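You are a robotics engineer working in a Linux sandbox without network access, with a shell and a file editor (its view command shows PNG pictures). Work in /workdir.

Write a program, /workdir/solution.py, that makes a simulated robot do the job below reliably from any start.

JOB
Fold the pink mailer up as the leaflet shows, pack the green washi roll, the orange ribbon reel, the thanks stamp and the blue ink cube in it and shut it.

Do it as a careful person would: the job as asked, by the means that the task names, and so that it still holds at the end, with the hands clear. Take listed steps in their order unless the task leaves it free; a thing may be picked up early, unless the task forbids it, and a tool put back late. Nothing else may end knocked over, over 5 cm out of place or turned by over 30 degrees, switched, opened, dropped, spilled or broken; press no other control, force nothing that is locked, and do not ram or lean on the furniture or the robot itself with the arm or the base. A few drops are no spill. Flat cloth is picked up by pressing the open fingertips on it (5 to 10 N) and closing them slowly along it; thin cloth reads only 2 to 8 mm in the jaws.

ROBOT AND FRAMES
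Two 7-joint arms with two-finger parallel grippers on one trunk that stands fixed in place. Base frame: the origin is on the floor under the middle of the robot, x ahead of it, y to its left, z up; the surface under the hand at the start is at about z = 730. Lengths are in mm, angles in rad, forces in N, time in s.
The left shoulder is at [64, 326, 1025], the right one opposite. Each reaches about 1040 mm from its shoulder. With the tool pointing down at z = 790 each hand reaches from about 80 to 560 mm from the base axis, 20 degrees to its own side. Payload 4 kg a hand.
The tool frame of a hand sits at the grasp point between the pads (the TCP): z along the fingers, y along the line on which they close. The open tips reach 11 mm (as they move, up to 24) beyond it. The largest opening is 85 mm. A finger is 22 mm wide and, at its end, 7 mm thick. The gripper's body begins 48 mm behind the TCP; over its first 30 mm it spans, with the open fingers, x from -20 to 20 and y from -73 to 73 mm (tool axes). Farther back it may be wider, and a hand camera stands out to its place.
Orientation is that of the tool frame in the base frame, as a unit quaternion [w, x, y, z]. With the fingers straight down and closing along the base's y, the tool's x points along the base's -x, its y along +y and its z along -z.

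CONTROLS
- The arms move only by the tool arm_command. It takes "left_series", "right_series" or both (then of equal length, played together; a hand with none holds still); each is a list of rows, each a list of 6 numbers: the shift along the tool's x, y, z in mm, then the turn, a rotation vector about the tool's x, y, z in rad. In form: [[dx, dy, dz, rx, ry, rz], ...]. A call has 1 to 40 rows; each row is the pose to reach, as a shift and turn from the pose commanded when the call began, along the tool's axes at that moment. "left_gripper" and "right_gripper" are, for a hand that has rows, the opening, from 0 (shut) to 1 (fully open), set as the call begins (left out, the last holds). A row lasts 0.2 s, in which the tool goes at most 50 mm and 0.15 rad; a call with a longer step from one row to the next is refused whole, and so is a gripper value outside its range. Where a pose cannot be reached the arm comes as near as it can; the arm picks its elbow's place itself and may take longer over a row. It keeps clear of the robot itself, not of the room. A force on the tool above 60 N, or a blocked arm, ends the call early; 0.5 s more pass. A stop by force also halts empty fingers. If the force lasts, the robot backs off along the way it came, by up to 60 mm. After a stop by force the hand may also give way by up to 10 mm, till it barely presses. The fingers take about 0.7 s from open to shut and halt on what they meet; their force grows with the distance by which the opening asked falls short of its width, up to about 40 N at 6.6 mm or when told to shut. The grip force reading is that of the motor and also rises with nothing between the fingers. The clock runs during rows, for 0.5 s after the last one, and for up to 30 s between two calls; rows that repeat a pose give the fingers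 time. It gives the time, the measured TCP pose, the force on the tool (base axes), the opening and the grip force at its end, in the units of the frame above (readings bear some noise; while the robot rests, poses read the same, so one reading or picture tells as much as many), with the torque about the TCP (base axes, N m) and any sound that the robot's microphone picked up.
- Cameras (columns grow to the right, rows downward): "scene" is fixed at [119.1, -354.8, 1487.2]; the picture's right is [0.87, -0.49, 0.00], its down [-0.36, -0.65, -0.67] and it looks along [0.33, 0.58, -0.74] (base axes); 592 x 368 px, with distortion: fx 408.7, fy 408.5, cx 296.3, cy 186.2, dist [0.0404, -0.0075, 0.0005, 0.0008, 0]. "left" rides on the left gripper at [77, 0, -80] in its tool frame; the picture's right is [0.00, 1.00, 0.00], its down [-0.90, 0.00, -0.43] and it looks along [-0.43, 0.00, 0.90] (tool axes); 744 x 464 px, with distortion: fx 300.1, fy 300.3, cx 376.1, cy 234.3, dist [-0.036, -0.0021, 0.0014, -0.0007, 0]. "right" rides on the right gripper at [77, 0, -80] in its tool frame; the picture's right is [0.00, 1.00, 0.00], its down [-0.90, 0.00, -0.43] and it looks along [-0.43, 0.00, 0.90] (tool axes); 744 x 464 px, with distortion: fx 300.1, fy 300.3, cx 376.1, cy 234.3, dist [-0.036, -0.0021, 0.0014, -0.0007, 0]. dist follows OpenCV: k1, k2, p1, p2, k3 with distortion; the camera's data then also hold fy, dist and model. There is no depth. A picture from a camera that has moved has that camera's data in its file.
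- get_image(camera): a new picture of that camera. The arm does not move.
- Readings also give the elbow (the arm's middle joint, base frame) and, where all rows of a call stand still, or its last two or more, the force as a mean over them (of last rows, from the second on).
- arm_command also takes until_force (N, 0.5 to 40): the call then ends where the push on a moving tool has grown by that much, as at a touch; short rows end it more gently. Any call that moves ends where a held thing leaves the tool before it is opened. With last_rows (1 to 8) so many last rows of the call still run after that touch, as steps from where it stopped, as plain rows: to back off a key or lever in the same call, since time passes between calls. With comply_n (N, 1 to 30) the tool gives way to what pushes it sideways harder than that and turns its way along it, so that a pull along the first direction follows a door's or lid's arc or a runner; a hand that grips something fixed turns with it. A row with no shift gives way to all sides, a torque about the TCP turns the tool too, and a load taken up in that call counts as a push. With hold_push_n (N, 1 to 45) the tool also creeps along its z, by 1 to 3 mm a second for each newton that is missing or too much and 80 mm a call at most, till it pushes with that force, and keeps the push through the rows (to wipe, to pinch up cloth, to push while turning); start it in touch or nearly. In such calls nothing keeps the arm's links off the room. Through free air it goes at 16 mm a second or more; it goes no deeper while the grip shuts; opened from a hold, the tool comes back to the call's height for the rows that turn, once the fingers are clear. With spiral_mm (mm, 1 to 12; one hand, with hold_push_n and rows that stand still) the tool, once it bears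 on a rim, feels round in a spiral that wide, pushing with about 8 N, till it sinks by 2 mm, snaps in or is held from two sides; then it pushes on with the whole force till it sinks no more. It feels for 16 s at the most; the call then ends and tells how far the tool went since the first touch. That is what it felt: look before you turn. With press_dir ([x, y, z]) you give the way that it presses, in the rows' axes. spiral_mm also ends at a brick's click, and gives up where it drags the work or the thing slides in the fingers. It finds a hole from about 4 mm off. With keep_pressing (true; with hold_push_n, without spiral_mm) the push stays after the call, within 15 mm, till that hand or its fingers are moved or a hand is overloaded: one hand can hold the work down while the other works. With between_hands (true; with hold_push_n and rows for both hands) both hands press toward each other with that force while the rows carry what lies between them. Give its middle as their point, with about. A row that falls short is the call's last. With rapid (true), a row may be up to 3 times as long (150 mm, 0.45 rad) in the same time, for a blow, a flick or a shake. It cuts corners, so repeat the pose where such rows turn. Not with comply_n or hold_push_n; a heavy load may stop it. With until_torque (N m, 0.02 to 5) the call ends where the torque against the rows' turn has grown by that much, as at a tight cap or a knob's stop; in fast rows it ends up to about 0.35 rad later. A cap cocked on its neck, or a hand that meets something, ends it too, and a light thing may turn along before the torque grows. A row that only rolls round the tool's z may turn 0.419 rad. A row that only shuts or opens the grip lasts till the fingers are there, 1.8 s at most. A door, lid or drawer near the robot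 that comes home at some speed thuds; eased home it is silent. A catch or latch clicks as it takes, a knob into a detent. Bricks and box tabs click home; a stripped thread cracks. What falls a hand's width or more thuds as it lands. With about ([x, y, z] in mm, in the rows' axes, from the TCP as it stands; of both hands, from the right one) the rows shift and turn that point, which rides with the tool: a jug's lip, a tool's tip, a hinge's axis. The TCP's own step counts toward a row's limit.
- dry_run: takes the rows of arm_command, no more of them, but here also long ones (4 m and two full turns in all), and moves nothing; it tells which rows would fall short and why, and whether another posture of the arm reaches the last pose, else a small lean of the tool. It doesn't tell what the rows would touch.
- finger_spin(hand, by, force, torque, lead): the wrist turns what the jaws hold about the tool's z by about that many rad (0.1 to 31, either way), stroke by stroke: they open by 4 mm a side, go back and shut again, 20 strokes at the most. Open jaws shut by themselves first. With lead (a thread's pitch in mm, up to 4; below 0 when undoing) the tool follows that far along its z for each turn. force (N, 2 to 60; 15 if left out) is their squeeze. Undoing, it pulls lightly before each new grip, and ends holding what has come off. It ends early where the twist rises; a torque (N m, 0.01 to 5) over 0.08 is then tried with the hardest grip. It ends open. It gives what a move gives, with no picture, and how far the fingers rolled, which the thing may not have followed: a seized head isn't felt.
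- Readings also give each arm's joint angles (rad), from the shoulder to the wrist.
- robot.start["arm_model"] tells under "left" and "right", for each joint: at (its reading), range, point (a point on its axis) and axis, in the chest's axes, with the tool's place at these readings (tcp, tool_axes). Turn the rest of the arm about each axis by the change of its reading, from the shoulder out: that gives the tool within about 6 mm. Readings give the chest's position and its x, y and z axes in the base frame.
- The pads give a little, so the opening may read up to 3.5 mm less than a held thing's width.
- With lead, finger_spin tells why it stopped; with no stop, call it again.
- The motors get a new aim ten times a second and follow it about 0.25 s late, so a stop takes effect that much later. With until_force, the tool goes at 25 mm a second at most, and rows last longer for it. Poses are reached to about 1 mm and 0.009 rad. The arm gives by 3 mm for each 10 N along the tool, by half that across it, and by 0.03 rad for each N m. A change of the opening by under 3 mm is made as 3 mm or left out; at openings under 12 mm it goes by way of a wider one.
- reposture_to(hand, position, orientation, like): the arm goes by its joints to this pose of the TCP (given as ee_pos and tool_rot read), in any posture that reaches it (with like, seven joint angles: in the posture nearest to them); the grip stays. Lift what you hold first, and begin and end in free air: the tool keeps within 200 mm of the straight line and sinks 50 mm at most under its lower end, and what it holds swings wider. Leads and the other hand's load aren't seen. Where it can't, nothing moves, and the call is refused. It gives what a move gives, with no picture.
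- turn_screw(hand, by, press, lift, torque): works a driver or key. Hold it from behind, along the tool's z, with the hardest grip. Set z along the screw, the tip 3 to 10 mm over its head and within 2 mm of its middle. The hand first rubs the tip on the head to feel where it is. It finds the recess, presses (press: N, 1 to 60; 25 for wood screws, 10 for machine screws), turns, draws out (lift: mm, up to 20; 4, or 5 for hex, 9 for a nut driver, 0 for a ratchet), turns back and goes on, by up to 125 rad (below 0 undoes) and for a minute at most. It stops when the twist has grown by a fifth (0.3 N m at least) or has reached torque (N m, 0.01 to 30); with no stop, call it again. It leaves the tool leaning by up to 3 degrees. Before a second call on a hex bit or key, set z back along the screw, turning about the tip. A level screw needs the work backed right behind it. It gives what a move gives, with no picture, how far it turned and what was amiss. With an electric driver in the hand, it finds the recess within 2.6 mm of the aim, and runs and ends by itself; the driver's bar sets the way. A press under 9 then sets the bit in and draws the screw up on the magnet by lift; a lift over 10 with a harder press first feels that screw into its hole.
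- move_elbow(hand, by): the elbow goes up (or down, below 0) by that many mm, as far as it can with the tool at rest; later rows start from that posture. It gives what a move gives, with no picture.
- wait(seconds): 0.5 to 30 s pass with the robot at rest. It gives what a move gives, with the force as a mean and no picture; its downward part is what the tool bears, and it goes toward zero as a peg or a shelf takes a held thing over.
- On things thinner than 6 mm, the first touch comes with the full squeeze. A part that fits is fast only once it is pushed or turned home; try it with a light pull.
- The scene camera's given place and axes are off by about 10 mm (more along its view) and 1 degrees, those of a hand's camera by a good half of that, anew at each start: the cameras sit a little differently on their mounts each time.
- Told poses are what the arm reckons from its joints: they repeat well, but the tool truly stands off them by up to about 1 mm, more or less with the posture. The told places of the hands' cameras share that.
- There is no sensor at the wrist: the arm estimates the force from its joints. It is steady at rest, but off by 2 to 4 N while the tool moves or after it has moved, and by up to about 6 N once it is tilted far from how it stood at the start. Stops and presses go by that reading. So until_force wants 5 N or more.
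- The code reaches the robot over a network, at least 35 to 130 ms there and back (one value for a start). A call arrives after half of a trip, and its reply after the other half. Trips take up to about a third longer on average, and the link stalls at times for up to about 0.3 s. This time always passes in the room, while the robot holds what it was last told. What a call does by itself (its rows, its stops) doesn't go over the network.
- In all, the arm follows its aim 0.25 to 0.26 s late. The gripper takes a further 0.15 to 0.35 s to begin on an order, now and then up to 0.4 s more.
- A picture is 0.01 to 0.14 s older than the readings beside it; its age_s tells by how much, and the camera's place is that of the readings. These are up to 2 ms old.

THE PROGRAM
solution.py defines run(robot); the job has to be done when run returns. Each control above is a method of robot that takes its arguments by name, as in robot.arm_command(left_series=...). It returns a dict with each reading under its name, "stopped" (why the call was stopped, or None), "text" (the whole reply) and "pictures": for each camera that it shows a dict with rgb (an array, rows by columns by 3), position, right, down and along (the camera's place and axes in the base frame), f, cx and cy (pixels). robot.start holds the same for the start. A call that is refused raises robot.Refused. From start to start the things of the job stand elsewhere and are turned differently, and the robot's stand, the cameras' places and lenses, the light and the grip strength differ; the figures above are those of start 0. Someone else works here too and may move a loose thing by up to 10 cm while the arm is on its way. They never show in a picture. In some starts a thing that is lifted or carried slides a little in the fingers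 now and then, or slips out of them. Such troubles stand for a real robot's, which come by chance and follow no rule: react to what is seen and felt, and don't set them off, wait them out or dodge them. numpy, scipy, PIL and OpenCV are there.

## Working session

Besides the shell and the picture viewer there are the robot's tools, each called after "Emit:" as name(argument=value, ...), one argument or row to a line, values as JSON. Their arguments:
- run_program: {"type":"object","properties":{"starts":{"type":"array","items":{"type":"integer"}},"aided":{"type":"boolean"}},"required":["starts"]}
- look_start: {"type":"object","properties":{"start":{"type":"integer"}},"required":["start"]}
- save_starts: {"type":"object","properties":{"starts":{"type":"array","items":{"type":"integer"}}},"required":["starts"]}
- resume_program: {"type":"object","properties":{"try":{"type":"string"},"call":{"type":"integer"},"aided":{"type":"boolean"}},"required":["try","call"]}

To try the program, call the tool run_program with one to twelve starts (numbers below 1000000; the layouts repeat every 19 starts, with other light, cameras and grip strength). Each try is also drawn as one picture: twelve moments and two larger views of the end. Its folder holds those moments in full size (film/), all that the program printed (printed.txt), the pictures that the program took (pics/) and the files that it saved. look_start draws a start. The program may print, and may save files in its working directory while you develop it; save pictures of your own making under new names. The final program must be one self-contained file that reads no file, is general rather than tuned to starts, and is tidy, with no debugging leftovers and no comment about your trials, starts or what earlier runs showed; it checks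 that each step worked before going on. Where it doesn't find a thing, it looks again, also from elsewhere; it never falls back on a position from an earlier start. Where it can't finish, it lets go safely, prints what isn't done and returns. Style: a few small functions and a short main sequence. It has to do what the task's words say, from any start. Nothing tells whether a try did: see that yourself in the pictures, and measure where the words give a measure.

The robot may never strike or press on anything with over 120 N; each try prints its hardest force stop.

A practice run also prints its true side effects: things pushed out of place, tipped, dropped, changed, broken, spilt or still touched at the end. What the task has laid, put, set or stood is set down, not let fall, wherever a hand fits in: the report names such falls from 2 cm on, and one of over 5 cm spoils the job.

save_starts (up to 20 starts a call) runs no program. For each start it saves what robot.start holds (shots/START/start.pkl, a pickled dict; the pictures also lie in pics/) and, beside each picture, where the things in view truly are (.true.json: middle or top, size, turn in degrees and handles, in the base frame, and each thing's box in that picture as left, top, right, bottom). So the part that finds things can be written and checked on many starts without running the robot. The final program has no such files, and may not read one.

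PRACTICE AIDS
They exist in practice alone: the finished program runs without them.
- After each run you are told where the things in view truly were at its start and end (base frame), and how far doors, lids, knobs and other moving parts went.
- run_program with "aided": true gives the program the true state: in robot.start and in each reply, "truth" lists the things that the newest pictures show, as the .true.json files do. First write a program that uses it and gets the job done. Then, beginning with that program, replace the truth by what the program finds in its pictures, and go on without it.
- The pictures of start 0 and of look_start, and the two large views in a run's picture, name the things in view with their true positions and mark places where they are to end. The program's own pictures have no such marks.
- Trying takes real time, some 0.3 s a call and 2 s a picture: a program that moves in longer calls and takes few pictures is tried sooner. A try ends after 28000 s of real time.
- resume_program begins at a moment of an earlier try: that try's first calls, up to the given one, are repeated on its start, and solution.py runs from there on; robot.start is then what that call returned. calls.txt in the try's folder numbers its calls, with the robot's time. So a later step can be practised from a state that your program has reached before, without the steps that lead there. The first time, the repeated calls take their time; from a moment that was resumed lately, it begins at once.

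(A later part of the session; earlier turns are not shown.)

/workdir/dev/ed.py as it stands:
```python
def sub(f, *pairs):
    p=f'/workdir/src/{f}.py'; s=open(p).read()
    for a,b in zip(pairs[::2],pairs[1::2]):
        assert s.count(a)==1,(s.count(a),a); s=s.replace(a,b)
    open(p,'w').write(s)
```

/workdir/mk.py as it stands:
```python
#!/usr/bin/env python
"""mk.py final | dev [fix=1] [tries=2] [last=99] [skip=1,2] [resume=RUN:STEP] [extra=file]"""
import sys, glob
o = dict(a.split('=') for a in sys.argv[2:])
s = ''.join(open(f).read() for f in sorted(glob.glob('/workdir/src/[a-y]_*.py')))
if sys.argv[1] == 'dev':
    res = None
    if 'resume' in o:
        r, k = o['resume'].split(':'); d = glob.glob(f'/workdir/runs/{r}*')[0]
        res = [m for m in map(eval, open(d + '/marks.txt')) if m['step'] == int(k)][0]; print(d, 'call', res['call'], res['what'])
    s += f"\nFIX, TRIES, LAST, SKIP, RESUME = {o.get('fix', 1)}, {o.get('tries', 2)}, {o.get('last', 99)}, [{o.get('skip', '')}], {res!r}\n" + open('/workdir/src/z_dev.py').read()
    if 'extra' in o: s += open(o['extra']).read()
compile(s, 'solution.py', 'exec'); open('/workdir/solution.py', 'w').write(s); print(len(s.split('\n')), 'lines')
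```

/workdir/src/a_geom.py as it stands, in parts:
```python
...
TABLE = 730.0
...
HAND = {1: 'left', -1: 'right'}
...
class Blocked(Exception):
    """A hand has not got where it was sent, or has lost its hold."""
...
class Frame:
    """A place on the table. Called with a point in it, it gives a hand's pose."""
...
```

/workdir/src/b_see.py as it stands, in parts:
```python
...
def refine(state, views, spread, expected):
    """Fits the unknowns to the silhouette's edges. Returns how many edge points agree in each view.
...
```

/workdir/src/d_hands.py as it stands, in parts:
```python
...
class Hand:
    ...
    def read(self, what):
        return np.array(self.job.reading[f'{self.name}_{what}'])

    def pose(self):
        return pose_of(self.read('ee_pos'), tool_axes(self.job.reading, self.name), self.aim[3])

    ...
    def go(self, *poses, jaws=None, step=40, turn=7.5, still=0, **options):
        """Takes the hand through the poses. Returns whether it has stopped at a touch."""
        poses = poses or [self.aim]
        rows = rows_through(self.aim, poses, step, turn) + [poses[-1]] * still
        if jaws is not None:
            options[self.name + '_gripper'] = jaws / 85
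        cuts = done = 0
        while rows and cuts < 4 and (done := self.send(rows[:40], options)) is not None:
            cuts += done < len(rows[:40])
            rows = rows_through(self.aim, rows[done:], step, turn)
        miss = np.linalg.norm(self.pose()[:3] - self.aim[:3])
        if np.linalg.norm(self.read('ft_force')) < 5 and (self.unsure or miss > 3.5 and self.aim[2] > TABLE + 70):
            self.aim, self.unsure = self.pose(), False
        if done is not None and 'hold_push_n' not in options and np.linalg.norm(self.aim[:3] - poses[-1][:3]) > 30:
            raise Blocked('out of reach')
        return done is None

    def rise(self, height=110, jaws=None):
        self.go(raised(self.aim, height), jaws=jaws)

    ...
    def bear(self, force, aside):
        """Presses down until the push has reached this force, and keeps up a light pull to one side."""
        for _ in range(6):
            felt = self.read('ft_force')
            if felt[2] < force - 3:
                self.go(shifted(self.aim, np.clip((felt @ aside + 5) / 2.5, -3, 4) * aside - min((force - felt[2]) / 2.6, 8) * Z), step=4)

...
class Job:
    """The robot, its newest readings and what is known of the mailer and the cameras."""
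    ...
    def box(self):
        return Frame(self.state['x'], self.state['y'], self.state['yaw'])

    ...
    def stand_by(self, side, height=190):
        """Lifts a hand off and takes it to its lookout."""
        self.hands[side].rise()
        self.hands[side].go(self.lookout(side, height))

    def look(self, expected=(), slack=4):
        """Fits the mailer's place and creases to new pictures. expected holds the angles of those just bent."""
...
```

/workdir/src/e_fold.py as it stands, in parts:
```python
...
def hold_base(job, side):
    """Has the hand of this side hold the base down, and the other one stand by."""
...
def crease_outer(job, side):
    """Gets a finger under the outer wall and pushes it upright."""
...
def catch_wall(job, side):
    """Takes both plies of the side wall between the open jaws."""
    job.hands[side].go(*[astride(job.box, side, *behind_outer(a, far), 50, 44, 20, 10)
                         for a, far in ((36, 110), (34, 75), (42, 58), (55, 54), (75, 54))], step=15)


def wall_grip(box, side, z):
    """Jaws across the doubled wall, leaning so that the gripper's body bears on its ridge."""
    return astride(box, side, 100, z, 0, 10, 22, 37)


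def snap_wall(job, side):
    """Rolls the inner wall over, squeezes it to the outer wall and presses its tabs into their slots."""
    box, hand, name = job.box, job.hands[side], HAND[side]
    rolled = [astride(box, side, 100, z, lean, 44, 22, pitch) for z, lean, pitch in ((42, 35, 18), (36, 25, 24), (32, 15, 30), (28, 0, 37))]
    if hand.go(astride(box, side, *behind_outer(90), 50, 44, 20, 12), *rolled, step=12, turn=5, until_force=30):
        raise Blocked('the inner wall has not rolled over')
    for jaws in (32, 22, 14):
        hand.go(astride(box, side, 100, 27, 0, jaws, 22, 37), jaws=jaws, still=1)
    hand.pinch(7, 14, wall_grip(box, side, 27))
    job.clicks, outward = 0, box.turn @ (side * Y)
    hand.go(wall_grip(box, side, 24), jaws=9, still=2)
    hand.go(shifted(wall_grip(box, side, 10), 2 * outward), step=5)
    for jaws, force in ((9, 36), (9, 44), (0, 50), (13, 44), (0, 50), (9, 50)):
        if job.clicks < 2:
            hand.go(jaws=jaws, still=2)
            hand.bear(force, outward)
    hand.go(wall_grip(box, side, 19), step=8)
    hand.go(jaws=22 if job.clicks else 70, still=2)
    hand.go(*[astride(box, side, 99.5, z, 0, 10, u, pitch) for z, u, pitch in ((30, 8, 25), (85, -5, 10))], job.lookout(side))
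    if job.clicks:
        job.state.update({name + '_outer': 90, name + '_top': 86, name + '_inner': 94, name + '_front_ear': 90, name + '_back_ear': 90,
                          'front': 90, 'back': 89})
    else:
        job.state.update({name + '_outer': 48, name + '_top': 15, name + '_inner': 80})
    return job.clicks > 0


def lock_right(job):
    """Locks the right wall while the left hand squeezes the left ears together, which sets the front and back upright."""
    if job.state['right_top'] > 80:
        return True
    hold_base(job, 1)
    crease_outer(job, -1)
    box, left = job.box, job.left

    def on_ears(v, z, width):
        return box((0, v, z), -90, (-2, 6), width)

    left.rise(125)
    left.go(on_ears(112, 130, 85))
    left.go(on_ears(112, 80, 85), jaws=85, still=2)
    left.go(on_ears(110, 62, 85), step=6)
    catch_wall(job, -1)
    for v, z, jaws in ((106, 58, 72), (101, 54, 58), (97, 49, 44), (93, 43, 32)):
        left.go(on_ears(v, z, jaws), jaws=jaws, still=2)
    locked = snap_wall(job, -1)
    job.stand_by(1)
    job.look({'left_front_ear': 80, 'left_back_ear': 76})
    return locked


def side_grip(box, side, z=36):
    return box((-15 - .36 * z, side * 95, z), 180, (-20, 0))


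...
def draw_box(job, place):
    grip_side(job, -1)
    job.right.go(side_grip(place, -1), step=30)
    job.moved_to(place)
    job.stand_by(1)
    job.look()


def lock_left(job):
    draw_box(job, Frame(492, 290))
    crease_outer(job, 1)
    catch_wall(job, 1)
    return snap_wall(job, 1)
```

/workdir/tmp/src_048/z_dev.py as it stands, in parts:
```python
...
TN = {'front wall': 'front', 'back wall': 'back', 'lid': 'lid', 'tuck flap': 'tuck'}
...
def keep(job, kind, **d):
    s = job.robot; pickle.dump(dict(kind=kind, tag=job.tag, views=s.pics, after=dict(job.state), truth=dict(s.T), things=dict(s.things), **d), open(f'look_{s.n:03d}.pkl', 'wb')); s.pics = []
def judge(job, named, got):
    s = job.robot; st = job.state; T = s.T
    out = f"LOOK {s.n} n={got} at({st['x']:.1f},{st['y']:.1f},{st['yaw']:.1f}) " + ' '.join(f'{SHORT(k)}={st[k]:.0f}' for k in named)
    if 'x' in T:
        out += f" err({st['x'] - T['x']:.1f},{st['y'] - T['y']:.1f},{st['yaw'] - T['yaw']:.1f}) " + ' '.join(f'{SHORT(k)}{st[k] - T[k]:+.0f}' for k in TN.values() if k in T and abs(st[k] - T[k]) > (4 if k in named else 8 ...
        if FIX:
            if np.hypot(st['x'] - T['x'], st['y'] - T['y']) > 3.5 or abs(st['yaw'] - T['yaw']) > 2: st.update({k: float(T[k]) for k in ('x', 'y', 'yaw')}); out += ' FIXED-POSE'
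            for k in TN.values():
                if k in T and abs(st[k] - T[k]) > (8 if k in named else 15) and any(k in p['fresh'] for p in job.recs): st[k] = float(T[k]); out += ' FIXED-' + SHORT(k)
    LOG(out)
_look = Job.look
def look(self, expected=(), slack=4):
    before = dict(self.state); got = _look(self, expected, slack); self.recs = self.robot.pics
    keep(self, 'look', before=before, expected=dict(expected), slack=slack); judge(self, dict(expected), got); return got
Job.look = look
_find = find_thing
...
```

```bash
cd /workdir && python - <<'E'
import sys; sys.path.insert(0,'dev')
from ed import sub
sub('d_hands',"""        miss = np.linalg.norm(self.pose()[:3] - self.aim[:3])
        if np.linalg.norm(self.read('ft_force')) < 5 and (self.unsure or miss > 3.5 and self.aim[2] > TABLE + 70):
            self.aim, self.unsure = self.pose(), False
        if done is not None and 'hold_push_n' not in options and np.linalg.norm(self.aim[:3] - poses[-1][:3]) > 30:
            raise Blocked('out of reach')
""","""        if done is not None and 'hold_push_n' not in options and np.linalg.norm(self.aim[:3] - poses[-1][:3]) > 30:
            raise Blocked('out of reach')
        miss, high = np.linalg.norm(self.pose()[:3] - self.aim[:3]), self.aim[2] > TABLE + 70
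        if np.linalg.norm(self.read('ft_force')) < 5 and (self.unsure and (high or jaws is None) or miss > 3.5 and high):
            self.aim, self.unsure = self.pose(), False
""")
sub('e_fold',"""def snap_wall(job, side):""","""def is_locked(job, side):
    \"\"\"Whether a side wall's tabs have clicked home. Each wall has two, and the right one comes first.\"\"\"
    name, heard = HAND[side], job.clicks > side + 1
    if heard:
        job.state.update({name + '_outer': 90, name + '_top': 86, name + '_inner': 94, name + '_front_ear': 90, name + '_back_ear': 90,
                          'front': 90, 'back': 89})
    return heard


def snap_wall(job, side):""",
"""    job.clicks, outward = 0, box.turn @ (side * Y)
""","""    outward = box.turn @ (side * Y)
""",
"""    for jaws, force in ((9, 36), (9, 44), (0, 50), (13, 44), (0, 50), (9, 50)):
        if job.clicks < 2:
            hand.go(jaws=jaws, still=2)
            hand.bear(force, outward)
    hand.go(wall_grip(box, side, 19), step=8)
    hand.go(jaws=22 if job.clicks else 70, still=2)
""","""    hand.bear(36, outward)
    for jaws, force in ((0, 46), (13, 42), (0, 50), (9, 46), (0, 50), (13, 50)):
        if not is_locked(job, side):
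            hand.go(jaws=jaws, still=2)
            hand.go(still=1)
            hand.bear(force, outward)
    hand.go(wall_grip(box, side, 19), step=8)
    hand.go(jaws=22 if is_locked(job, side) else 70, still=2)
""",
"""    if job.clicks:
        job.state.update({name + '_outer': 90, name + '_top': 86, name + '_inner': 94, name + '_front_ear': 90, name + '_back_ear': 90,
                          'front': 90, 'back': 89})
    else:
        job.state.update({name + '_outer': 48, name + '_top': 15, name + '_inner': 80})
    return job.clicks > 0
""","""    if not is_locked(job, side):
        job.state.update({name + '_outer': 48, name + '_top': 15, name + '_inner': 80})
""")
s=open('src/e_fold.py').read()
a=s.index('def lock_right(job):'); b=s.index('def side_grip(')
s=s[:a]+'''def lock_right(job):
    """Locks the right wall while the left hand squeezes the left ears together, which sets the front and back upright."""
    def on_ears(v, z, width):
        return job.box((0, v, z), -90, (-2, 6), width)

    if not is_locked(job, -1):
        hold_base(job, 1)
        crease_outer(job, -1)
        job.left.rise(125)
        job.left.go(job.box((-70, 110, 135), 110), job.box((-70, 110, 135), -50), on_ears(112, 130, 85))
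        job.left.go(on_ears(112, 80, 85), jaws=85, still=2)
        job.left.go(on_ears(110, 62, 85), step=6)
        catch_wall(job, -1)
        for v, z, jaws in ((106, 58, 72), (101, 54, 58), (97, 49, 44), (93, 43, 32)):
            job.left.go(on_ears(v, z, jaws), jaws=jaws, still=2)
        snap_wall(job, -1)
    job.stand_by(1)
    job.look({'left_front_ear': 80, 'left_back_ear': 76} if is_locked(job, -1) else {'front': 72, 'back': 70, 'right_outer': 48})
    return is_locked(job, -1)


'''+s[b:]
a=s.index('def lock_left(job):')
s=s[:a]+'''def lock_left(job):
    if not is_locked(job, 1):
        draw_box(job, Frame(492, 290))
        crease_outer(job, 1)
        catch_wall(job, 1)
        snap_wall(job, 1)
    return is_locked(job, 1)

'''
open('src/e_fold.py','w').write(s)
sub('z_dev',"before = dict(self.state); got = _look(self, expected, slack); self.recs = self.robot.pics\n    keep(self, 'look', before=before, expected=dict(expected), slack=slack); judge(self, dict(expected), got); return got",
"before = dict(self.state)\n    try: _look(self, expected, slack)\n    finally: self.recs = self.robot.pics; keep(self, 'look', before=before, expected=dict(expected), slack=slack); judge(self, dict(expected), AGREE[0])",
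"_look = Job.look\n","_refine = refine; AGREE = [0]\ndef refine(*a): AGREE[0] = _refine(*a); return AGREE[0]\n_look = Job.look\n",
"for k in TN.values() if k in T and abs(st[k] - T[k]) > (4 if k in named else 8))","for k in TN.values() if k in T and any(k in p['fresh'] for p in job.recs) and abs(st[k] - T[k]) > (4 if k in named else 8))")
E
./mk.py dev fix=0 tries=3
```

```text
1174 lines
```

Emit:
run_program(
  starts=[0,1,2,3,5,6,8,10],
  aided=true,
)

```text
start 0: the program ran to its end; ended at 593 s after 309 calls; force stops 0; side effects: none; picture: runs/052_start0/film.png
truly, at the start (base frame, mm): pink mailer middle [412.0, 252.0, 731.0], turned -63.0 degrees; green washi roll middle [314.0, -5.0, 743.0], turned 75.0 degrees; pink mailer inside top [416.0, 254.0, 733.0], turned -63.0 degrees; orange ribbon reel middle [387.0, -114.0, 743.0], turned -125.0 degrees; thanks stamp middle [291.0, -88.0, 743.0], turned -99.0 degrees; blue ink cube middle [410.0, -31.0, 743.0], turned -111.0 degrees; pink mailer back wall middle [497.0, 296.0, 731.0], turned to -0.0 degrees (shut 90.0, open 0.0); teal t-shirt middle [588.0, -250.0, 763.0], its own corners (two of the hem, then the upper outer ends) [[509.0, -197.0, 732.0], [684.0, -177.0, 735.0], [655.0, -245.0, 731.0], [566.0, -253.0, 731.0]], the middle of its top edge [652.0, -267.0, 732.0], 18% lying open; pink mailer right back ear middle [553.0, 185.0, 731.0], turned to 0.0 degrees (shut 90.0, open 0.0); pink mailer lid middle [581.0, 338.0, 731.0], turned to -0.0 degrees (shut 90.0, open 0.0); pink mailer right outer wall middle [472.0, 136.0, 731.0], turned to 0.0 degrees (shut 90.0, open 0.0); pink mailer left back ear middle [439.0, 405.0, 731.0], turned to 0.0 degrees (shut 90.0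, open 0.0); pink mailer left outer wall middle [353.0, 367.0, 731.0], turned to 0.0 degrees (shut 90.0, open 0.0); pink mailer front wall middle [328.0, 208.0, 731.0], turned to 0.0 degrees (shut 90.0, open 0.0); pink mailer right lid wing middle [632.0, 241.0, 731.0], turned to 0.0 degrees (shut 90.0, open 0.0); pink mailer right wall top middle [488.0, 105.0, 731.0], turned to 0.0 degrees (shut 90.0, open 0.0)
truly, at the end (base frame, mm): pink mailer left wall top middle [454.0, 297.0, 795.0], turned to 83.9 degrees (shut 90.0, open 0.0); pink mailer left outer wall middle [454.0, 300.0, 763.0], turned to 89.6 degrees (shut 90.0, open 0.0); pink mailer left lid wing middle [454.0, 287.0, 769.0], turned to 93.0 degrees (shut 90.0, open 0.0); pink mailer left inner wall middle [454.0, 293.0, 764.0], turned to 95.4 degrees (shut 90.0, open 0.0); pink mailer right wall top middle [456.0, 106.0, 795.0], turned to 81.0 degrees (shut 90.0, open 0.0); pink mailer lid middle [455.0, 202.0, 792.0], turned to 91.0 degrees (shut 90.0, open 0.0); pink mailer right lid wing middle [456.0, 117.0, 769.0], turned to 95.0 degrees (shut 90.0, open 0.0); pink mailer right outer wall middle [456.0, 103.0, 763.0], turned to 89.6 degrees (shut 90.0, open 0.0); pink mailer right inner wall middle [456.0, 110.0, 765.0], turned to 98.3 degrees (shut 90.0, open 0.0); pink mailer front wall middle [390.0, 201.0, 763.0], turned to 89.3 degrees (shut 90.0, open 0.0); pink mailer tuck flap middle [393.0, 201.0, 762.0], turned to 88.6 degrees (shut 90.0, open 0.0); bamboo tray middle [350.0, -59.0, 737.0], turned -105.0 degrees; pink mailer back wall middle [518.0, 202.0, 763.0], turned to 91.1 degrees (shut 90.0, open 0.0); teal t-shirt middle [588.0, -250.0, 763.0], its own corners (two of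 the hem, then the upper outer ends) [[509.0, -197.0, 732.0], [684.0, -177.0, 735.0], [655.0, -245.0, 731.0], [566.0, -253.0, 731.0]], the middle of its top edge [652.0, -267.0, 732.0], 18% lying open; box leaflet middle [811.0, 270.0, 863.0], turned -95.0 degrees
truly, parts that move: pink mailer back wall turns from 90 (shut) to 0 (open) degrees: -0 at the start, -0.1 to 91.2 on the way, 91.1 at the end; pink mailer right back ear turns from 90 (shut) to 0 (open) degrees: 0 at the start, -1.4 to 136.7 on the way, 89.6 at the end; pink mailer lid turns from 90 (shut) to 0 (open) degrees: -0 at the start, -1.2 to 91 on the way, 91 at the end; pink mailer right outer wall turns from 90 (shut) to 0 (open) degrees: 0 at the start, -0.1 to 90.5 on the way, 89.6 at the end; pink mailer left back ear turns from 90 (shut) to 0 (open) degrees: 0 at the start, -1.4 to 135.3 on the way, 89.6 at the end; pink mailer left outer wall turns from 90 (shut) to 0 (open) degrees: 0 at the start, 0 to 90.5 on the way, 89.6 at the end; pink mailer front wall turns from 90 (shut) to 0 (open) degrees: 0 at the start, 0 to 130.1 on the way, 89.3 at the end; pink mailer right lid wing turns from 90 (shut) to 0 (open) degrees: 0 at the start, 0 to 172 on the way, 95 at the end
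END

start 1: the program ran to its end; ended at 97 s after 50 calls; force stops 1, the hardest at 60 N; side effects: swap box is still touched; picture: runs/052_start1/film.png
truly, at the start (base frame, mm): pink mailer middle [462.0, 262.0, 731.0], turned -88.0 degrees; green washi roll middle [425.0, -50.0, 743.0], turned 96.0 degrees; pink mailer inside top [466.0, 262.0, 733.0], turned -88.0 degrees; orange ribbon reel middle [533.0, -125.0, 743.0], turned -104.0 degrees; thanks stamp middle [434.0, -135.0, 743.0], turned -78.0 degrees; blue ink cube middle [524.0, -39.0, 743.0], turned -90.0 degrees; pink mailer left back ear middle [552.0, 389.0, 731.0], turned to 0.0 degrees (shut 90.0, open 0.0); pink mailer left outer wall middle [458.0, 392.0, 731.0], turned to 0.0 degrees (shut 90.0, open 0.0); pink mailer back wall middle [558.0, 265.0, 731.0], turned to -0.0 degrees (shut 90.0, open 0.0); pink mailer left wall top middle [457.0, 427.0, 731.0], turned to 0.0 degrees (shut 90.0, open 0.0); bamboo tray middle [479.0, -87.0, 737.0], turned -84.0 degrees; pink mailer left lid wing middle [649.0, 379.0, 731.0], turned to 0.0 degrees (shut 90.0, open 0.0); pink mailer left inner wall middle [456.0, 461.0, 731.0], turned to 0.0 degrees (shut 90.0, open 0.0); pink mailer lid middle [652.0, 268.0, 731.0], turned to -0.0 degrees (shut 90.0, open 0.0); pink mailer left front ear middle [364.0, 382.0, 731.0], turned to -0.0 degrees (shut 90.0, open 0.0); pink mailer front wall middle [367.0, 259.0, 731.0], turned to 0.0 degrees (shut 90.0, open 0.0)
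truly, at the end (base frame, mm): pink mailer middle [482.0, 263.0, 731.0], turned -85.0 degrees; green washi roll middle [425.0, -50.0, 743.0], turned 96.0 degrees; pink mailer inside top [486.0, 263.0, 733.0], turned -85.0 degrees; orange ribbon reel middle [533.0, -125.0, 743.0], turned -104.0 degrees; thanks stamp middle [434.0, -135.0, 743.0], turned -78.0 degrees; blue ink cube middle [524.0, -39.0, 743.0], turned -90.0 degrees; pink mailer back wall middle [578.0, 271.0, 732.0], turned to 0.1 degrees (shut 90.0, open 0.0); pink mailer left back ear middle [566.0, 394.0, 732.0], turned to 0.5 degrees (shut 90.0, open 0.0); pink mailer left outer wall middle [471.0, 392.0, 732.0], turned to 0.8 degrees (shut 90.0, open 0.0); pink mailer front wall middle [388.0, 255.0, 735.0], turned to 5.9 degrees (shut 90.0, open 0.0); pink mailer right back ear middle [587.0, 148.0, 732.0], turned to 0.4 degrees (shut 90.0, open 0.0); pink mailer right outer wall middle [494.0, 133.0, 732.0], turned to 0.3 degrees (shut 90.0, open 0.0); pink mailer lid middle [671.0, 279.0, 732.0], turned to -0.1 degrees (shut 90.0, open 0.0); pink mailer right front ear middle [399.0, 132.0, 735.0], turned to 0.0 degrees (shut 90.0, open 0.0); pink mailer left wall top middle [468.0, 427.0, 732.0], turned to -0.1 degrees (shut 90.0, open 0.0); pink mailer right wall top middle [497.0, 99.0, 732.0], turned to -0.1 degrees (shut 90.0, open 0.0)
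truly, parts that move: pink mailer left back ear turns from 90 (shut) to 0 (open) degrees: 0 at the start, 0 to 0.5 on the way, 0.5 at the end; pink mailer left outer wall turns from 90 (shut) to 0 (open) degrees: 0 at the start, 0 to 0.8 on the way, 0.8 at the end; pink mailer back wall turns from 90 (shut) to 0 (open) degrees: -0 at the start, -0 to 0.2 on the way, 0.1 at the end; pink mailer left wall top turns from 90 (shut) to 0 (open) degrees: 0 at the start, -0.1 to 0 on the way, -0.1 at the end; pink mailer left lid wing turns from 90 (shut) to 0 (open) degrees: 0 at the start, 0 to 0.1 on the way, 0.1 at the end; pink mailer left inner wall turns from 90 (shut) to 0 (open) degrees: 0 at the start, -0.1 to 0 on the way, -0.1 at the end; pink mailer lid turns from 90 (shut) to 0 (open) degrees: -0 at the start, -0.2 to -0 on the way, -0.1 at the end; pink mailer left front ear turns from 90 (shut) to 0 (open) degrees: -0 at the start, -0 to -0 on the way, -0 at the end
2 fold the front wall: 4 tries
GAVE UP fold the front wall

start 2: the program ran to its end; ended at 578 s after 310 calls; force stops 0; side effects: none; picture: runs/052_start2/film.png
truly, at the start (base frame, mm): pink mailer middle [407.0, 174.0, 731.0], turned -108.0 degrees; green washi roll middle [363.0, -150.0, 743.0], turned 87.0 degrees; pink mailer inside top [411.0, 173.0, 733.0], turned -108.0 degrees; orange ribbon reel middle [459.0, -241.0, 743.0], turned -113.0 degrees; thanks stamp middle [359.0, -236.0, 743.0], turned -87.0 degrees; blue ink cube middle [463.0, -155.0, 743.0], turned -99.0 degrees; pink mailer back wall middle [498.0, 145.0, 731.0], turned to -0.0 degrees (shut 90.0, open 0.0); pink mailer lid middle [587.0, 116.0, 731.0], turned to -0.0 degrees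 (shut 90.0, open 0.0); pink mailer left back ear middle [534.0, 263.0, 731.0], turned to 0.0 degrees (shut 90.0, open 0.0); pink mailer left lid wing middle [622.0, 221.0, 731.0], turned to 0.0 degrees (shut 90.0, open 0.0); bamboo tray middle [411.0, -196.0, 737.0], turned -93.0 degrees; pink mailer left outer wall middle [446.0, 298.0, 731.0], turned to 0.0 degrees (shut 90.0, open 0.0); pink mailer right back ear middle [459.0, 27.0, 731.0], turned to 0.0 degrees (shut 90.0, open 0.0); pink mailer right lid wing middle [555.0, 11.0, 731.0], turned to 0.0 degrees (shut 90.0, open 0.0); pink mailer left wall top middle [457.0, 331.0, 731.0], turned to 0.0 degrees (shut 90.0, open 0.0); pink mailer tuck flap middle [673.0, 89.0, 731.0], turned to -0.0 degrees (shut 90.0, open 0.0)
truly, at the end (base frame, mm): pink mailer left wall top middle [454.0, 295.0, 795.0], turned to 84.1 degrees (shut 90.0, open 0.0); pink mailer left outer wall middle [454.0, 298.0, 763.0], turned to 89.6 degrees (shut 90.0, open 0.0); pink mailer left lid wing middle [454.0, 285.0, 769.0], turned to 93.3 degrees (shut 90.0, open 0.0); pink mailer left inner wall middle [454.0, 291.0, 764.0], turned to 95.3 degrees (shut 90.0, open 0.0); pink mailer right wall top middle [456.0, 104.0, 795.0], turned to 75.6 degrees (shut 90.0, open 0.0); pink mailer lid middle [455.0, 199.0, 792.0], turned to 90.9 degrees (shut 90.0, open 0.0); pink mailer right lid wing middle [455.0, 114.0, 769.0], turned to 93.4 degrees (shut 90.0, open 0.0); pink mailer right outer wall middle [456.0, 101.0, 763.0], turned to 89.7 degrees (shut 90.0, open 0.0); pink mailer right inner wall middle [456.0, 108.0, 765.0], turned to 103.6 degrees (shut 90.0, open 0.0); pink mailer front wall middle [390.0, 199.0, 763.0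], turned to 89.2 degrees (shut 90.0, open 0.0); pink mailer tuck flap middle [393.0, 199.0, 762.0], turned to 88.7 degrees (shut 90.0, open 0.0); pink mailer back wall middle [518.0, 200.0, 763.0], turned to 91.2 degrees (shut 90.0, open 0.0); bamboo tray middle [411.0, -196.0, 737.0], turned -93.0 degrees
truly, parts that move: pink mailer back wall turns from 90 (shut) to 0 (open) degrees: -0 at the start, -0 to 91.2 on the way, 91.2 at the end; pink mailer lid turns from 90 (shut) to 0 (open) degrees: -0 at the start, -0.1 to 90.9 on the way, 90.9 at the end; pink mailer left back ear turns from 90 (shut) to 0 (open) degrees: 0 at the start, -1 to 136.5 on the way, 89.6 at the end; pink mailer left lid wing turns from 90 (shut) to 0 (open) degrees: 0 at the start, -0.4 to 172 on the way, 93.3 at the end; pink mailer left outer wall turns from 90 (shut) to 0 (open) degrees: 0 at the start, 0 to 90.5 on the way, 89.6 at the end; pink mailer right back ear turns from 90 (shut) to 0 (open) degrees: 0 at the start, -1 to 136.8 on the way, 89.6 at the end; pink mailer right lid wing turns from 90 (shut) to 0 (open) degrees: 0 at the start, 0 to 172 on the way, 93.4 at the end; pink mailer left wall top turns from 90 (shut) to 0 (open) degrees: 0 at the start, 0 to 88.5 on the way, 84.1 at the end
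END

start 3: the program ran to its end; ended at 583 s after 314 calls; force stops 0; side effects: none; picture: runs/052_start3/film.png
truly, at the start (base frame, mm): pink mailer middle [415.0, 193.0, 731.0], turned -75.0 degrees; green washi roll middle [344.0, -119.0, 743.0], turned 104.0 degrees; pink mailer inside top [419.0, 194.0, 733.0], turned -75.0 degrees; orange ribbon reel middle [461.0, -179.0, 743.0], turned -96.0 degrees; thanks stamp middle [364.0, -202.0, 743.0], turned -70.0 degrees; blue ink cube middle [441.0, -95.0, 743.0], turned -82.0 degrees; pink mailer back wall middle [507.0, 218.0, 731.0], turned to -0.0 degrees (shut 90.0, open 0.0); pink mailer right back ear middle [539.0, 98.0, 731.0], turned to 0.0 degrees (shut 90.0, open 0.0); pink mailer lid middle [598.0, 243.0, 731.0], turned to -0.0 degrees (shut 90.0, open 0.0); pink mailer right lid wing middle [628.0, 137.0, 731.0], turned to 0.0 degrees (shut 90.0, open 0.0); pink mailer right outer wall middle [450.0, 67.0, 731.0], turned to 0.0 degrees (shut 90.0, open 0.0); pink mailer left back ear middle [473.0, 337.0, 731.0], turned to 0.0 degrees (shut 90.0, open 0.0); pink mailer right wall top middle [459.0, 34.0, 731.0], turned to 0.0 degrees (shut 90.0, open 0.0); pink mailer left lid wing middle [570.0, 350.0, 731.0], turned to 0.0 degrees (shut 90.0, open 0.0); pink mailer left outer wall middle [381.0, 318.0, 731.0], turned to 0.0 degrees (shut 90.0, open 0.0); pink mailer front wall middle [323.0, 167.0, 731.0], turned to 0.0 degrees (shut 90.0, open 0.0)
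truly, at the end (base frame, mm): pink mailer left wall top middle [454.0, 295.0, 795.0], turned to 83.2 degrees (shut 90.0, open 0.0); pink mailer left lid wing middle [453.0, 286.0, 770.0], turned to 92.8 degrees (shut 90.0, open 0.0); pink mailer left outer wall middle [454.0, 298.0, 763.0], turned to 89.6 degrees (shut 90.0, open 0.0); pink mailer left inner wall middle [454.0, 291.0, 764.0], turned to 96.1 degrees (shut 90.0, open 0.0); pink mailer right wall top middle [455.0, 105.0, 795.0], turned to 80.4 degrees (shut 90.0, open 0.0); pink mailer lid middle [454.0, 200.0, 793.0], turned to 89.9 degrees (shut 90.0, open 0.0); pink mailer right lid wing middle [454.0, 115.0, 770.0], turned to 95.5 degrees (shut 90.0, open 0.0); pink mailer right outer wall middle [455.0, 101.0, 763.0], turned to 89.6 degrees (shut 90.0, open 0.0); pink mailer right inner wall middle [455.0, 108.0, 765.0], turned to 98.9 degrees (shut 90.0, open 0.0); pink mailer tuck flap middle [393.0, 199.0, 764.0], turned to 89.7 degrees (shut 90.0, open 0.0); pink mailer front wall middle [390.0, 199.0, 763.0], turned to 89.2 degrees (shut 90.0, open 0.0); pink mailer back wall middle [518.0, 200.0, 763.0], turned to 91.1 degrees (shut 90.0, open 0.0); bamboo tray middle [403.0, -149.0, 737.0], turned -77.0 degrees
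truly, parts that move: pink mailer back wall turns from 90 (shut) to 0 (open) degrees: -0 at the start, -0.1 to 91.2 on the way, 91.1 at the end; pink mailer right back ear turns from 90 (shut) to 0 (open) degrees: 0 at the start, -1.3 to 137.3 on the way, 89.6 at the end; pink mailer lid turns from 90 (shut) to 0 (open) degrees: -0 at the start, -1.4 to 89.9 on the way, 89.9 at the end; pink mailer right lid wing turns from 90 (shut) to 0 (open) degrees: 0 at the start, 0 to 172 on the way, 95.5 at the end; pink mailer right outer wall turns from 90 (shut) to 0 (open) degrees: 0 at the start, 0 to 90.5 on the way, 89.6 at the end; pink mailer left back ear turns from 90 (shut) to 0 (open) degrees: 0 at the start, -1.3 to 137.2 on the way, 89.6 at the end; pink mailer right wall top turns from 90 (shut) to 0 (open) degrees: 0 at the start, -0.4 to 85.9 on the way, 80.4 at the end; pink mailer left lid wing turns from 90 (shut) to 0 (open) degrees: 0 at the start, -0.1 to 172 on the way, 92.8 at the end
1 lift the front wall: 2 tries
END

start 5: the program ran to its end; ended at 614 s after 330 calls; force stops 1, the hardest at 63 N; side effects: none; picture: runs/052_start5/film.png
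truly, at the start (base frame, mm): pink mailer middle [460.0, 176.0, 731.0], turned -98.0 degrees; green washi roll middle [417.0, -289.0, 743.0], turned -179.0 degrees; pink mailer inside top [464.0, 175.0, 733.0], turned -98.0 degrees; orange ribbon reel middle [500.0, -187.0, 743.0], turned -19.0 degrees; thanks stamp middle [503.0, -287.0, 743.0], turned 7.0 degrees; blue ink cube middle [414.0, -189.0, 743.0], turned -5.0 degrees; pink mailer right back ear middle [538.0, 41.0, 731.0], turned to 0.0 degrees (shut 90.0, open 0.0); pink mailer back wall middle [555.0, 163.0, 731.0], turned to -0.0 degrees (shut 90.0, open 0.0); pink mailer right outer wall middle [443.0, 47.0, 731.0], turned to 0.0 degrees (shut 90.0, open 0.0); pink mailer right lid wing middle [635.0, 41.0, 731.0], turned to 0.0 degrees (shut 90.0, open 0.0); pink mailer lid middle [648.0, 151.0, 731.0], turned to -0.0 degrees (shut 90.0, open 0.0); pink mailer right wall top middle [439.0, 12.0, 731.0], turned to 0.0 degrees (shut 90.0, open 0.0); teal t-shirt middle [688.0, -349.0, 763.0], its own corners (two of the hem, then the upper outer ends) [[609.0, -297.0, 732.0], [784.0, -276.0, 735.0], [755.0, -345.0, 731.0], [667.0, -353.0, 731.0]], the middle of its top edge [752.0, -366.0, 732.0], 18% lying open; bamboo tray middle [458.0, -238.0, 737.0], turned 1.0 degrees; pink mailer right inner wall middle [434.0, -22.0, 731.0], turned to 0.0 degrees (shut 90.0, open 0.0); pink mailer right front ear middle [351.0, 66.0, 731.0], turned to -0.0 degrees (shut 90.0, open 0.0)
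truly, at the end (base frame, mm): pink mailer left wall top middle [453.0, 298.0, 795.0], turned to 80.8 degrees (shut 90.0, open 0.0); pink mailer left outer wall middle [453.0, 301.0, 763.0], turned to 89.6 degrees (shut 90.0, open 0.0); pink mailer left lid wing middle [453.0, 288.0, 769.0], turned to 94.0 degrees (shut 90.0, open 0.0); pink mailer left inner wall middle [453.0, 294.0, 765.0], turned to 98.5 degrees (shut 90.0, open 0.0); pink mailer right wall top middle [455.0, 107.0, 795.0], turned to 86.2 degrees (shut 90.0, open 0.0); pink mailer lid middle [454.0, 203.0, 792.0], turned to 91.0 degrees (shut 90.0, open 0.0); pink mailer right lid wing middle [455.0, 117.0, 769.0], turned to 94.2 degrees (shut 90.0, open 0.0); pink mailer right outer wall middle [455.0, 104.0, 763.0], turned to 89.6 degrees (shut 90.0, open 0.0); pink mailer right inner wall middle [455.0, 111.0, 764.0], turned to 93.1 degrees (shut 90.0, open 0.0); pink mailer front wall middle [390.0, 202.0, 763.0], turned to 89.2 degrees (shut 90.0, open 0.0); pink mailer tuck flap middle [393.0, 202.0, 762.0], turned to 88.6 degrees (shut 90.0, open 0.0); pink mailer back wall middle [517.0, 204.0, 763.0], turned to 91.1 degrees (shut 90.0, open 0.0); bamboo tray middle [458.0, -238.0, 737.0], turned 1.0 degrees
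truly, parts that move: pink mailer right back ear turns from 90 (shut) to 0 (open) degrees: 0 at the start, -1.4 to 136.7 on the way, 89.6 at the end; pink mailer back wall turns from 90 (shut) to 0 (open) degrees: -0 at the start, -0 to 91.2 on the way, 91.1 at the end; pink mailer right outer wall turns from 90 (shut) to 0 (open) degrees: 0 at the start, -0.2 to 90.5 on the way, 89.6 at the end; pink mailer right lid wing turns from 90 (shut) to 0 (open) degrees: 0 at the start, 0 to 172 on the way, 94.2 at the end; pink mailer lid turns from 90 (shut) to 0 (open) degrees: -0 at the start, -0 to 91 on the way, 91 at the end; pink mailer right wall top turns from 90 (shut) to 0 (open) degrees: 0 at the start, -0.4 to 90.7 on the way, 86.2 at the end; pink mailer right inner wall turns from 90 (shut) to 0 (open) degrees: 0 at the start, 0 to 145.4 on the way, 93.1 at the end; pink mailer right front ear turns from 90 (shut) to 0 (open) degrees: -0 at the start, -0 to 139.4 on the way, 89.6 at the end
13 lock the right wall: 2 tries
END

start 6: the program ran to its end; ended at 586 s after 309 calls; force stops 0; side effects: none; picture: runs/052_start6/film.png
truly, at the start (base frame, mm): pink mailer middle [405.0, 230.0, 731.0], turned -84.0 degrees; green washi roll middle [380.0, -218.0, 743.0], turned -92.0 degrees; pink mailer inside top [409.0, 230.0, 733.0], turned -84.0 degrees; orange ribbon reel middle [283.0, -128.0, 743.0], turned 68.0 degrees; thanks stamp middle [383.0, -132.0, 743.0], turned 94.0 degrees; blue ink cube middle [280.0, -214.0, 743.0], turned 82.0 degrees; teal t-shirt middle [588.0, -250.0, 763.0], its own corners (two of the hem, then the upper outer ends) [[509.0, -197.0, 732.0], [684.0, -177.0, 735.0], [655.0, -245.0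, 731.0], [566.0, -253.0, 731.0]], the middle of its top edge [652.0, -267.0, 732.0], 18% lying open; pink mailer back wall middle [500.0, 240.0, 731.0], turned to -0.0 degrees (shut 90.0, open 0.0); pink mailer right back ear middle [512.0, 117.0, 731.0], turned to 0.0 degrees (shut 90.0, open 0.0); pink mailer lid middle [594.0, 250.0, 731.0], turned to -0.0 degrees (shut 90.0, open 0.0); pink mailer right lid wing middle [607.0, 141.0, 731.0], turned to 0.0 degrees (shut 90.0, open 0.0); pink mailer right outer wall middle [419.0, 100.0, 731.0], turned to 0.0 degrees (shut 90.0, open 0.0); bamboo tray middle [331.0, -173.0, 737.0], turned 88.0 degrees; pink mailer right wall top middle [423.0, 66.0, 731.0], turned to 0.0 degrees (shut 90.0, open 0.0); pink mailer left back ear middle [486.0, 363.0, 731.0], turned to 0.0 degrees (shut 90.0, open 0.0); pink mailer left lid wing middle [583.0, 360.0, 731.0], turned to 0.0 degrees (shut 90.0, open 0.0)
truly, at the end (base frame, mm): pink mailer left wall top middle [458.0, 295.0, 795.0], turned to 83.2 degrees (shut 90.0, open 0.0); pink mailer left outer wall middle [458.0, 298.0, 763.0], turned to 89.6 degrees (shut 90.0, open 0.0); pink mailer left lid wing middle [458.0, 285.0, 769.0], turned to 93.9 degrees (shut 90.0, open 0.0); pink mailer left inner wall middle [458.0, 291.0, 764.0], turned to 96.1 degrees (shut 90.0, open 0.0); pink mailer right wall top middle [456.0, 104.0, 795.0], turned to 79.6 degrees (shut 90.0, open 0.0); pink mailer lid middle [457.0, 199.0, 792.0], turned to 91.1 degrees (shut 90.0, open 0.0); pink mailer right lid wing middle [456.0, 114.0, 769.0], turned to 94.1 degrees (shut 90.0, open 0.0); pink mailer right outer wall middle [456.0, 101.0, 763.0], turned to 89.7 degrees (shut 90.0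, open 0.0); pink mailer right inner wall middle [456.0, 108.0, 765.0], turned to 99.6 degrees (shut 90.0, open 0.0); pink mailer front wall middle [393.0, 200.0, 763.0], turned to 89.3 degrees (shut 90.0, open 0.0); pink mailer tuck flap middle [396.0, 200.0, 762.0], turned to 88.5 degrees (shut 90.0, open 0.0); pink mailer back wall middle [520.0, 199.0, 763.0], turned to 91.1 degrees (shut 90.0, open 0.0); bamboo tray middle [331.0, -173.0, 737.0], turned 88.0 degrees; teal t-shirt middle [588.0, -250.0, 763.0], its own corners (two of the hem, then the upper outer ends) [[509.0, -197.0, 732.0], [684.0, -177.0, 735.0], [655.0, -245.0, 731.0], [566.0, -253.0, 731.0]], the middle of its top edge [652.0, -267.0, 732.0], 18% lying open; box leaflet middle [811.0, 324.0, 863.0], turned -74.0 degrees
truly, parts that move: pink mailer back wall turns from 90 (shut) to 0 (open) degrees: -0 at the start, -0.1 to 91.2 on the way, 91.1 at the end; pink mailer right back ear turns from 90 (shut) to 0 (open) degrees: 0 at the start, -1.3 to 136.5 on the way, 89.6 at the end; pink mailer lid turns from 90 (shut) to 0 (open) degrees: -0 at the start, -1.4 to 91.1 on the way, 91.1 at the end; pink mailer right lid wing turns from 90 (shut) to 0 (open) degrees: 0 at the start, 0 to 172 on the way, 94.1 at the end; pink mailer right outer wall turns from 90 (shut) to 0 (open) degrees: 0 at the start, -0.1 to 90.5 on the way, 89.7 at the end; pink mailer right wall top turns from 90 (shut) to 0 (open) degrees: 0 at the start, -0.5 to 86.1 on the way, 79.6 at the end; pink mailer left back ear turns from 90 (shut) to 0 (open) degrees: 0 at the start, -1.3 to 136.4 on the way, 89.6 at the end; pink mailer left lid wing turns from 90 (shut) to 0 (open) degrees: 0 at the start, -0.5 to 172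 on the way, 93.9 at the end
END

start 8: the program ran to its end; ended at 612 s after 330 calls; force stops 1, the hardest at 60 N; side effects: none; picture: runs/052_start8/film.png
truly, at the start (base frame, mm): pink mailer middle [396.0, 229.0, 731.0], turned -105.0 degrees; green washi roll middle [339.0, -98.0, 743.0], turned 81.0 degrees; pink mailer inside top [400.0, 227.0, 733.0], turned -105.0 degrees; orange ribbon reel middle [424.0, -199.0, 743.0], turned -119.0 degrees; thanks stamp middle [325.0, -182.0, 743.0], turned -93.0 degrees; blue ink cube middle [438.0, -114.0, 743.0], turned -105.0 degrees; teal t-shirt middle [588.0, -349.0, 763.0], its own corners (two of the hem, then the upper outer ends) [[509.0, -297.0, 732.0], [684.0, -276.0, 735.0], [655.0, -345.0, 731.0], [567.0, -353.0, 731.0]], the middle of its top edge [652.0, -366.0, 732.0], 18% lying open; pink mailer left back ear middle [519.0, 322.0, 731.0], turned to 0.0 degrees (shut 90.0, open 0.0); pink mailer left lid wing middle [609.0, 284.0, 731.0], turned to 0.0 degrees (shut 90.0, open 0.0); pink mailer left outer wall middle [430.0, 354.0, 731.0], turned to 0.0 degrees (shut 90.0, open 0.0); pink mailer back wall middle [488.0, 203.0, 731.0], turned to -0.0 degrees (shut 90.0, open 0.0); wooden heart middle [749.0, -310.0, 739.0], turned -75.0 degrees; pink mailer left wall top middle [440.0, 387.0, 731.0], turned to 0.0 degrees (shut 90.0, open 0.0); pink mailer lid middle [578.0, 178.0, 731.0], turned to -0.0 degrees (shut 90.0, open 0.0); pink mailer left inner wall middle [449.0, 420.0, 731.0], turned to 0.0 degrees (shut 90.0, open 0.0); bamboo tray middle [382.0, -148.0, 737.0], turned -99.0 degrees
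truly, at the end (base frame, mm): pink mailer left wall top middle [455.0, 293.0, 795.0], turned to 75.8 degrees (shut 90.0, open 0.0); pink mailer left outer wall middle [455.0, 296.0, 763.0], turned to 89.7 degrees (shut 90.0, open 0.0); pink mailer left lid wing middle [455.0, 283.0, 769.0], turned to 93.5 degrees (shut 90.0, open 0.0); pink mailer left inner wall middle [455.0, 289.0, 765.0], turned to 103.4 degrees (shut 90.0, open 0.0); pink mailer right wall top middle [458.0, 103.0, 795.0], turned to 76.0 degrees (shut 90.0, open 0.0); pink mailer lid middle [457.0, 198.0, 792.0], turned to 90.9 degrees (shut 90.0, open 0.0); pink mailer right lid wing middle [458.0, 112.0, 769.0], turned to 94.0 degrees (shut 90.0, open 0.0); pink mailer right outer wall middle [458.0, 99.0, 763.0], turned to 89.7 degrees (shut 90.0, open 0.0); pink mailer right inner wall middle [458.0, 106.0, 765.0], turned to 103.2 degrees (shut 90.0, open 0.0); pink mailer front wall middle [392.0, 197.0, 763.0], turned to 89.2 degrees (shut 90.0, open 0.0); pink mailer tuck flap middle [395.0, 197.0, 762.0], turned to 88.7 degrees (shut 90.0, open 0.0); pink mailer back wall middle [520.0, 199.0, 763.0], turned to 91.2 degrees (shut 90.0, open 0.0); bamboo tray middle [382.0, -148.0, 737.0], turned -99.0 degrees
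truly, parts that move: pink mailer left back ear turns from 90 (shut) to 0 (open) degrees: 0 at the start, -1.3 to 136.7 on the way, 89.6 at the end; pink mailer left lid wing turns from 90 (shut) to 0 (open) degrees: 0 at the start, 0 to 172 on the way, 93.5 at the end; pink mailer left outer wall turns from 90 (shut) to 0 (open) degrees: 0 at the start, 0 to 90.6 on the way, 89.7 at the end; pink mailer back wall turns from 90 (shut) to 0 (open) degrees: -0 at the start, -0.1 to 91.2 on the way, 91.2 at the end; pink mailer left wall top turns from 90 (shut) to 0 (open) degrees: 0 at the start, 0 to 80.9 on the way, 75.8 at the end; pink mailer lid turns from 90 (shut) to 0 (open) degrees: -0 at the start, -0.6 to 90.9 on the way, 90.9 at the end; pink mailer left inner wall turns from 90 (shut) to 0 (open) degrees: 0 at the start, 0 to 140 on the way, 103.4 at the end; pink mailer left front ear turns from 90 (shut) to 0 (open) degrees: -0 at the start, -0 to 139.3 on the way, 89.6 at the end
13 lock the right wall: 2 tries
END

start 10: the program ran to its end; ended at 626 s after 312 calls; force stops 0; side effects: none; picture: runs/052_start10/film.png
truly, at the start (base frame, mm): pink mailer middle [436.0, 158.0, 731.0], turned -109.0 degrees; green washi roll middle [335.0, -298.0, 743.0], turned -175.0 degrees; pink mailer inside top [440.0, 157.0, 733.0], turned -109.0 degrees; orange ribbon reel middle [412.0, -191.0, 743.0], turned -15.0 degrees; thanks stamp middle [421.0, -291.0, 743.0], turned 11.0 degrees; blue ink cube middle [327.0, -198.0, 743.0], turned -1.0 degrees; teal t-shirt middle [638.0, -399.0, 763.0], its own corners (two of the hem, then the upper outer ends) [[559.0, -347.0, 732.0], [734.0, -326.0, 735.0], [705.0, -395.0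, 731.0], [617.0, -403.0, 731.0]], the middle of its top edge [702.0, -416.0, 732.0], 18% lying open; pink mailer back wall middle [527.0, 127.0, 731.0], turned to -0.0 degrees (shut 90.0, open 0.0); pink mailer lid middle [615.0, 96.0, 731.0], turned to -0.0 degrees (shut 90.0, open 0.0); pink mailer right back ear middle [485.0, 10.0, 731.0], turned to 0.0 degrees (shut 90.0, open 0.0); pink mailer right lid wing middle [580.0, -9.0, 731.0], turned to 0.0 degrees (shut 90.0, open 0.0); pink mailer right outer wall middle [394.0, 35.0, 731.0], turned to 0.0 degrees (shut 90.0, open 0.0); pink mailer left back ear middle [566.0, 244.0, 731.0], turned to 0.0 degrees (shut 90.0, open 0.0); pink mailer left lid wing middle [653.0, 200.0, 731.0], turned to 0.0 degrees (shut 90.0, open 0.0); pink mailer tuck flap middle [701.0, 66.0, 731.0], turned to -0.0 degrees (shut 90.0, open 0.0); pink mailer right wall top middle [382.0, 2.0, 731.0], turned to 0.0 degrees (shut 90.0, open 0.0)
truly, at the end (base frame, mm): pink mailer middle [455.0, 202.0, 731.0], turned -88.0 degrees; green washi roll middle [425.0, 252.0, 742.0], turned -176.0 degrees; orange ribbon reel middle [426.0, 179.0, 742.0], turned -13.0 degrees; pink mailer left wall top middle [452.0, 298.0, 795.0], turned to 83.9 degrees (shut 90.0, open 0.0); pink mailer left lid wing middle [448.0, 287.0, 785.0], turned to 95.4 degrees (shut 90.0, open 0.0); pink mailer left outer wall middle [452.0, 301.0, 763.0], turned to 89.6 degrees (shut 90.0, open 0.0); pink mailer left inner wall middle [452.0, 294.0, 764.0], turned to 95.4 degrees (shut 90.0, open 0.0); pink mailer right wall top middle [459.0, 107.0, 795.0], turned to 81.0 degrees (shut 90.0, open 0.0); pink mailer lid middle [457.0, 203.0, 808.0], turned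 to 76.7 degrees (shut 90.0, open 0.0); pink mailer right lid wing middle [454.0, 117.0, 785.0], turned to 94.3 degrees (shut 90.0, open 0.0); pink mailer tuck flap middle [395.0, 200.0, 793.0], turned to 100.1 degrees (shut 90.0, open 0.0); pink mailer right outer wall middle [459.0, 104.0, 763.0], turned to 89.6 degrees (shut 90.0, open 0.0); pink mailer right inner wall middle [459.0, 111.0, 765.0], turned to 98.3 degrees (shut 90.0, open 0.0); pink mailer front wall middle [391.0, 200.0, 763.0], turned to 89.8 degrees (shut 90.0, open 0.0); pink mailer back wall middle [519.0, 205.0, 763.0], turned to 91.2 degrees (shut 90.0, open 0.0); bamboo tray middle [374.0, -245.0, 737.0], turned 5.0 degrees
truly, parts that move: pink mailer back wall turns from 90 (shut) to 0 (open) degrees: -0 at the start, -0.1 to 135.7 on the way, 91.2 at the end; pink mailer lid turns from 90 (shut) to 0 (open) degrees: -0 at the start, -0.8 to 83 on the way, 76.7 at the end; pink mailer right back ear turns from 90 (shut) to 0 (open) degrees: 0 at the start, -1.4 to 137 on the way, 89.6 at the end; pink mailer right lid wing turns from 90 (shut) to 0 (open) degrees: 0 at the start, 0 to 172 on the way, 94.3 at the end; pink mailer right outer wall turns from 90 (shut) to 0 (open) degrees: 0 at the start, 0 to 90.5 on the way, 89.6 at the end; pink mailer left back ear turns from 90 (shut) to 0 (open) degrees: 0 at the start, -1.4 to 136.9 on the way, 89.6 at the end; pink mailer left lid wing turns from 90 (shut) to 0 (open) degrees: 0 at the start, -0.6 to 172 on the way, 95.4 at the end; pink mailer tuck flap turns from 90 (shut) to 0 (open) degrees: -0 at the start, -0 to 124.2 on the way, 100.1 at the end
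END
```

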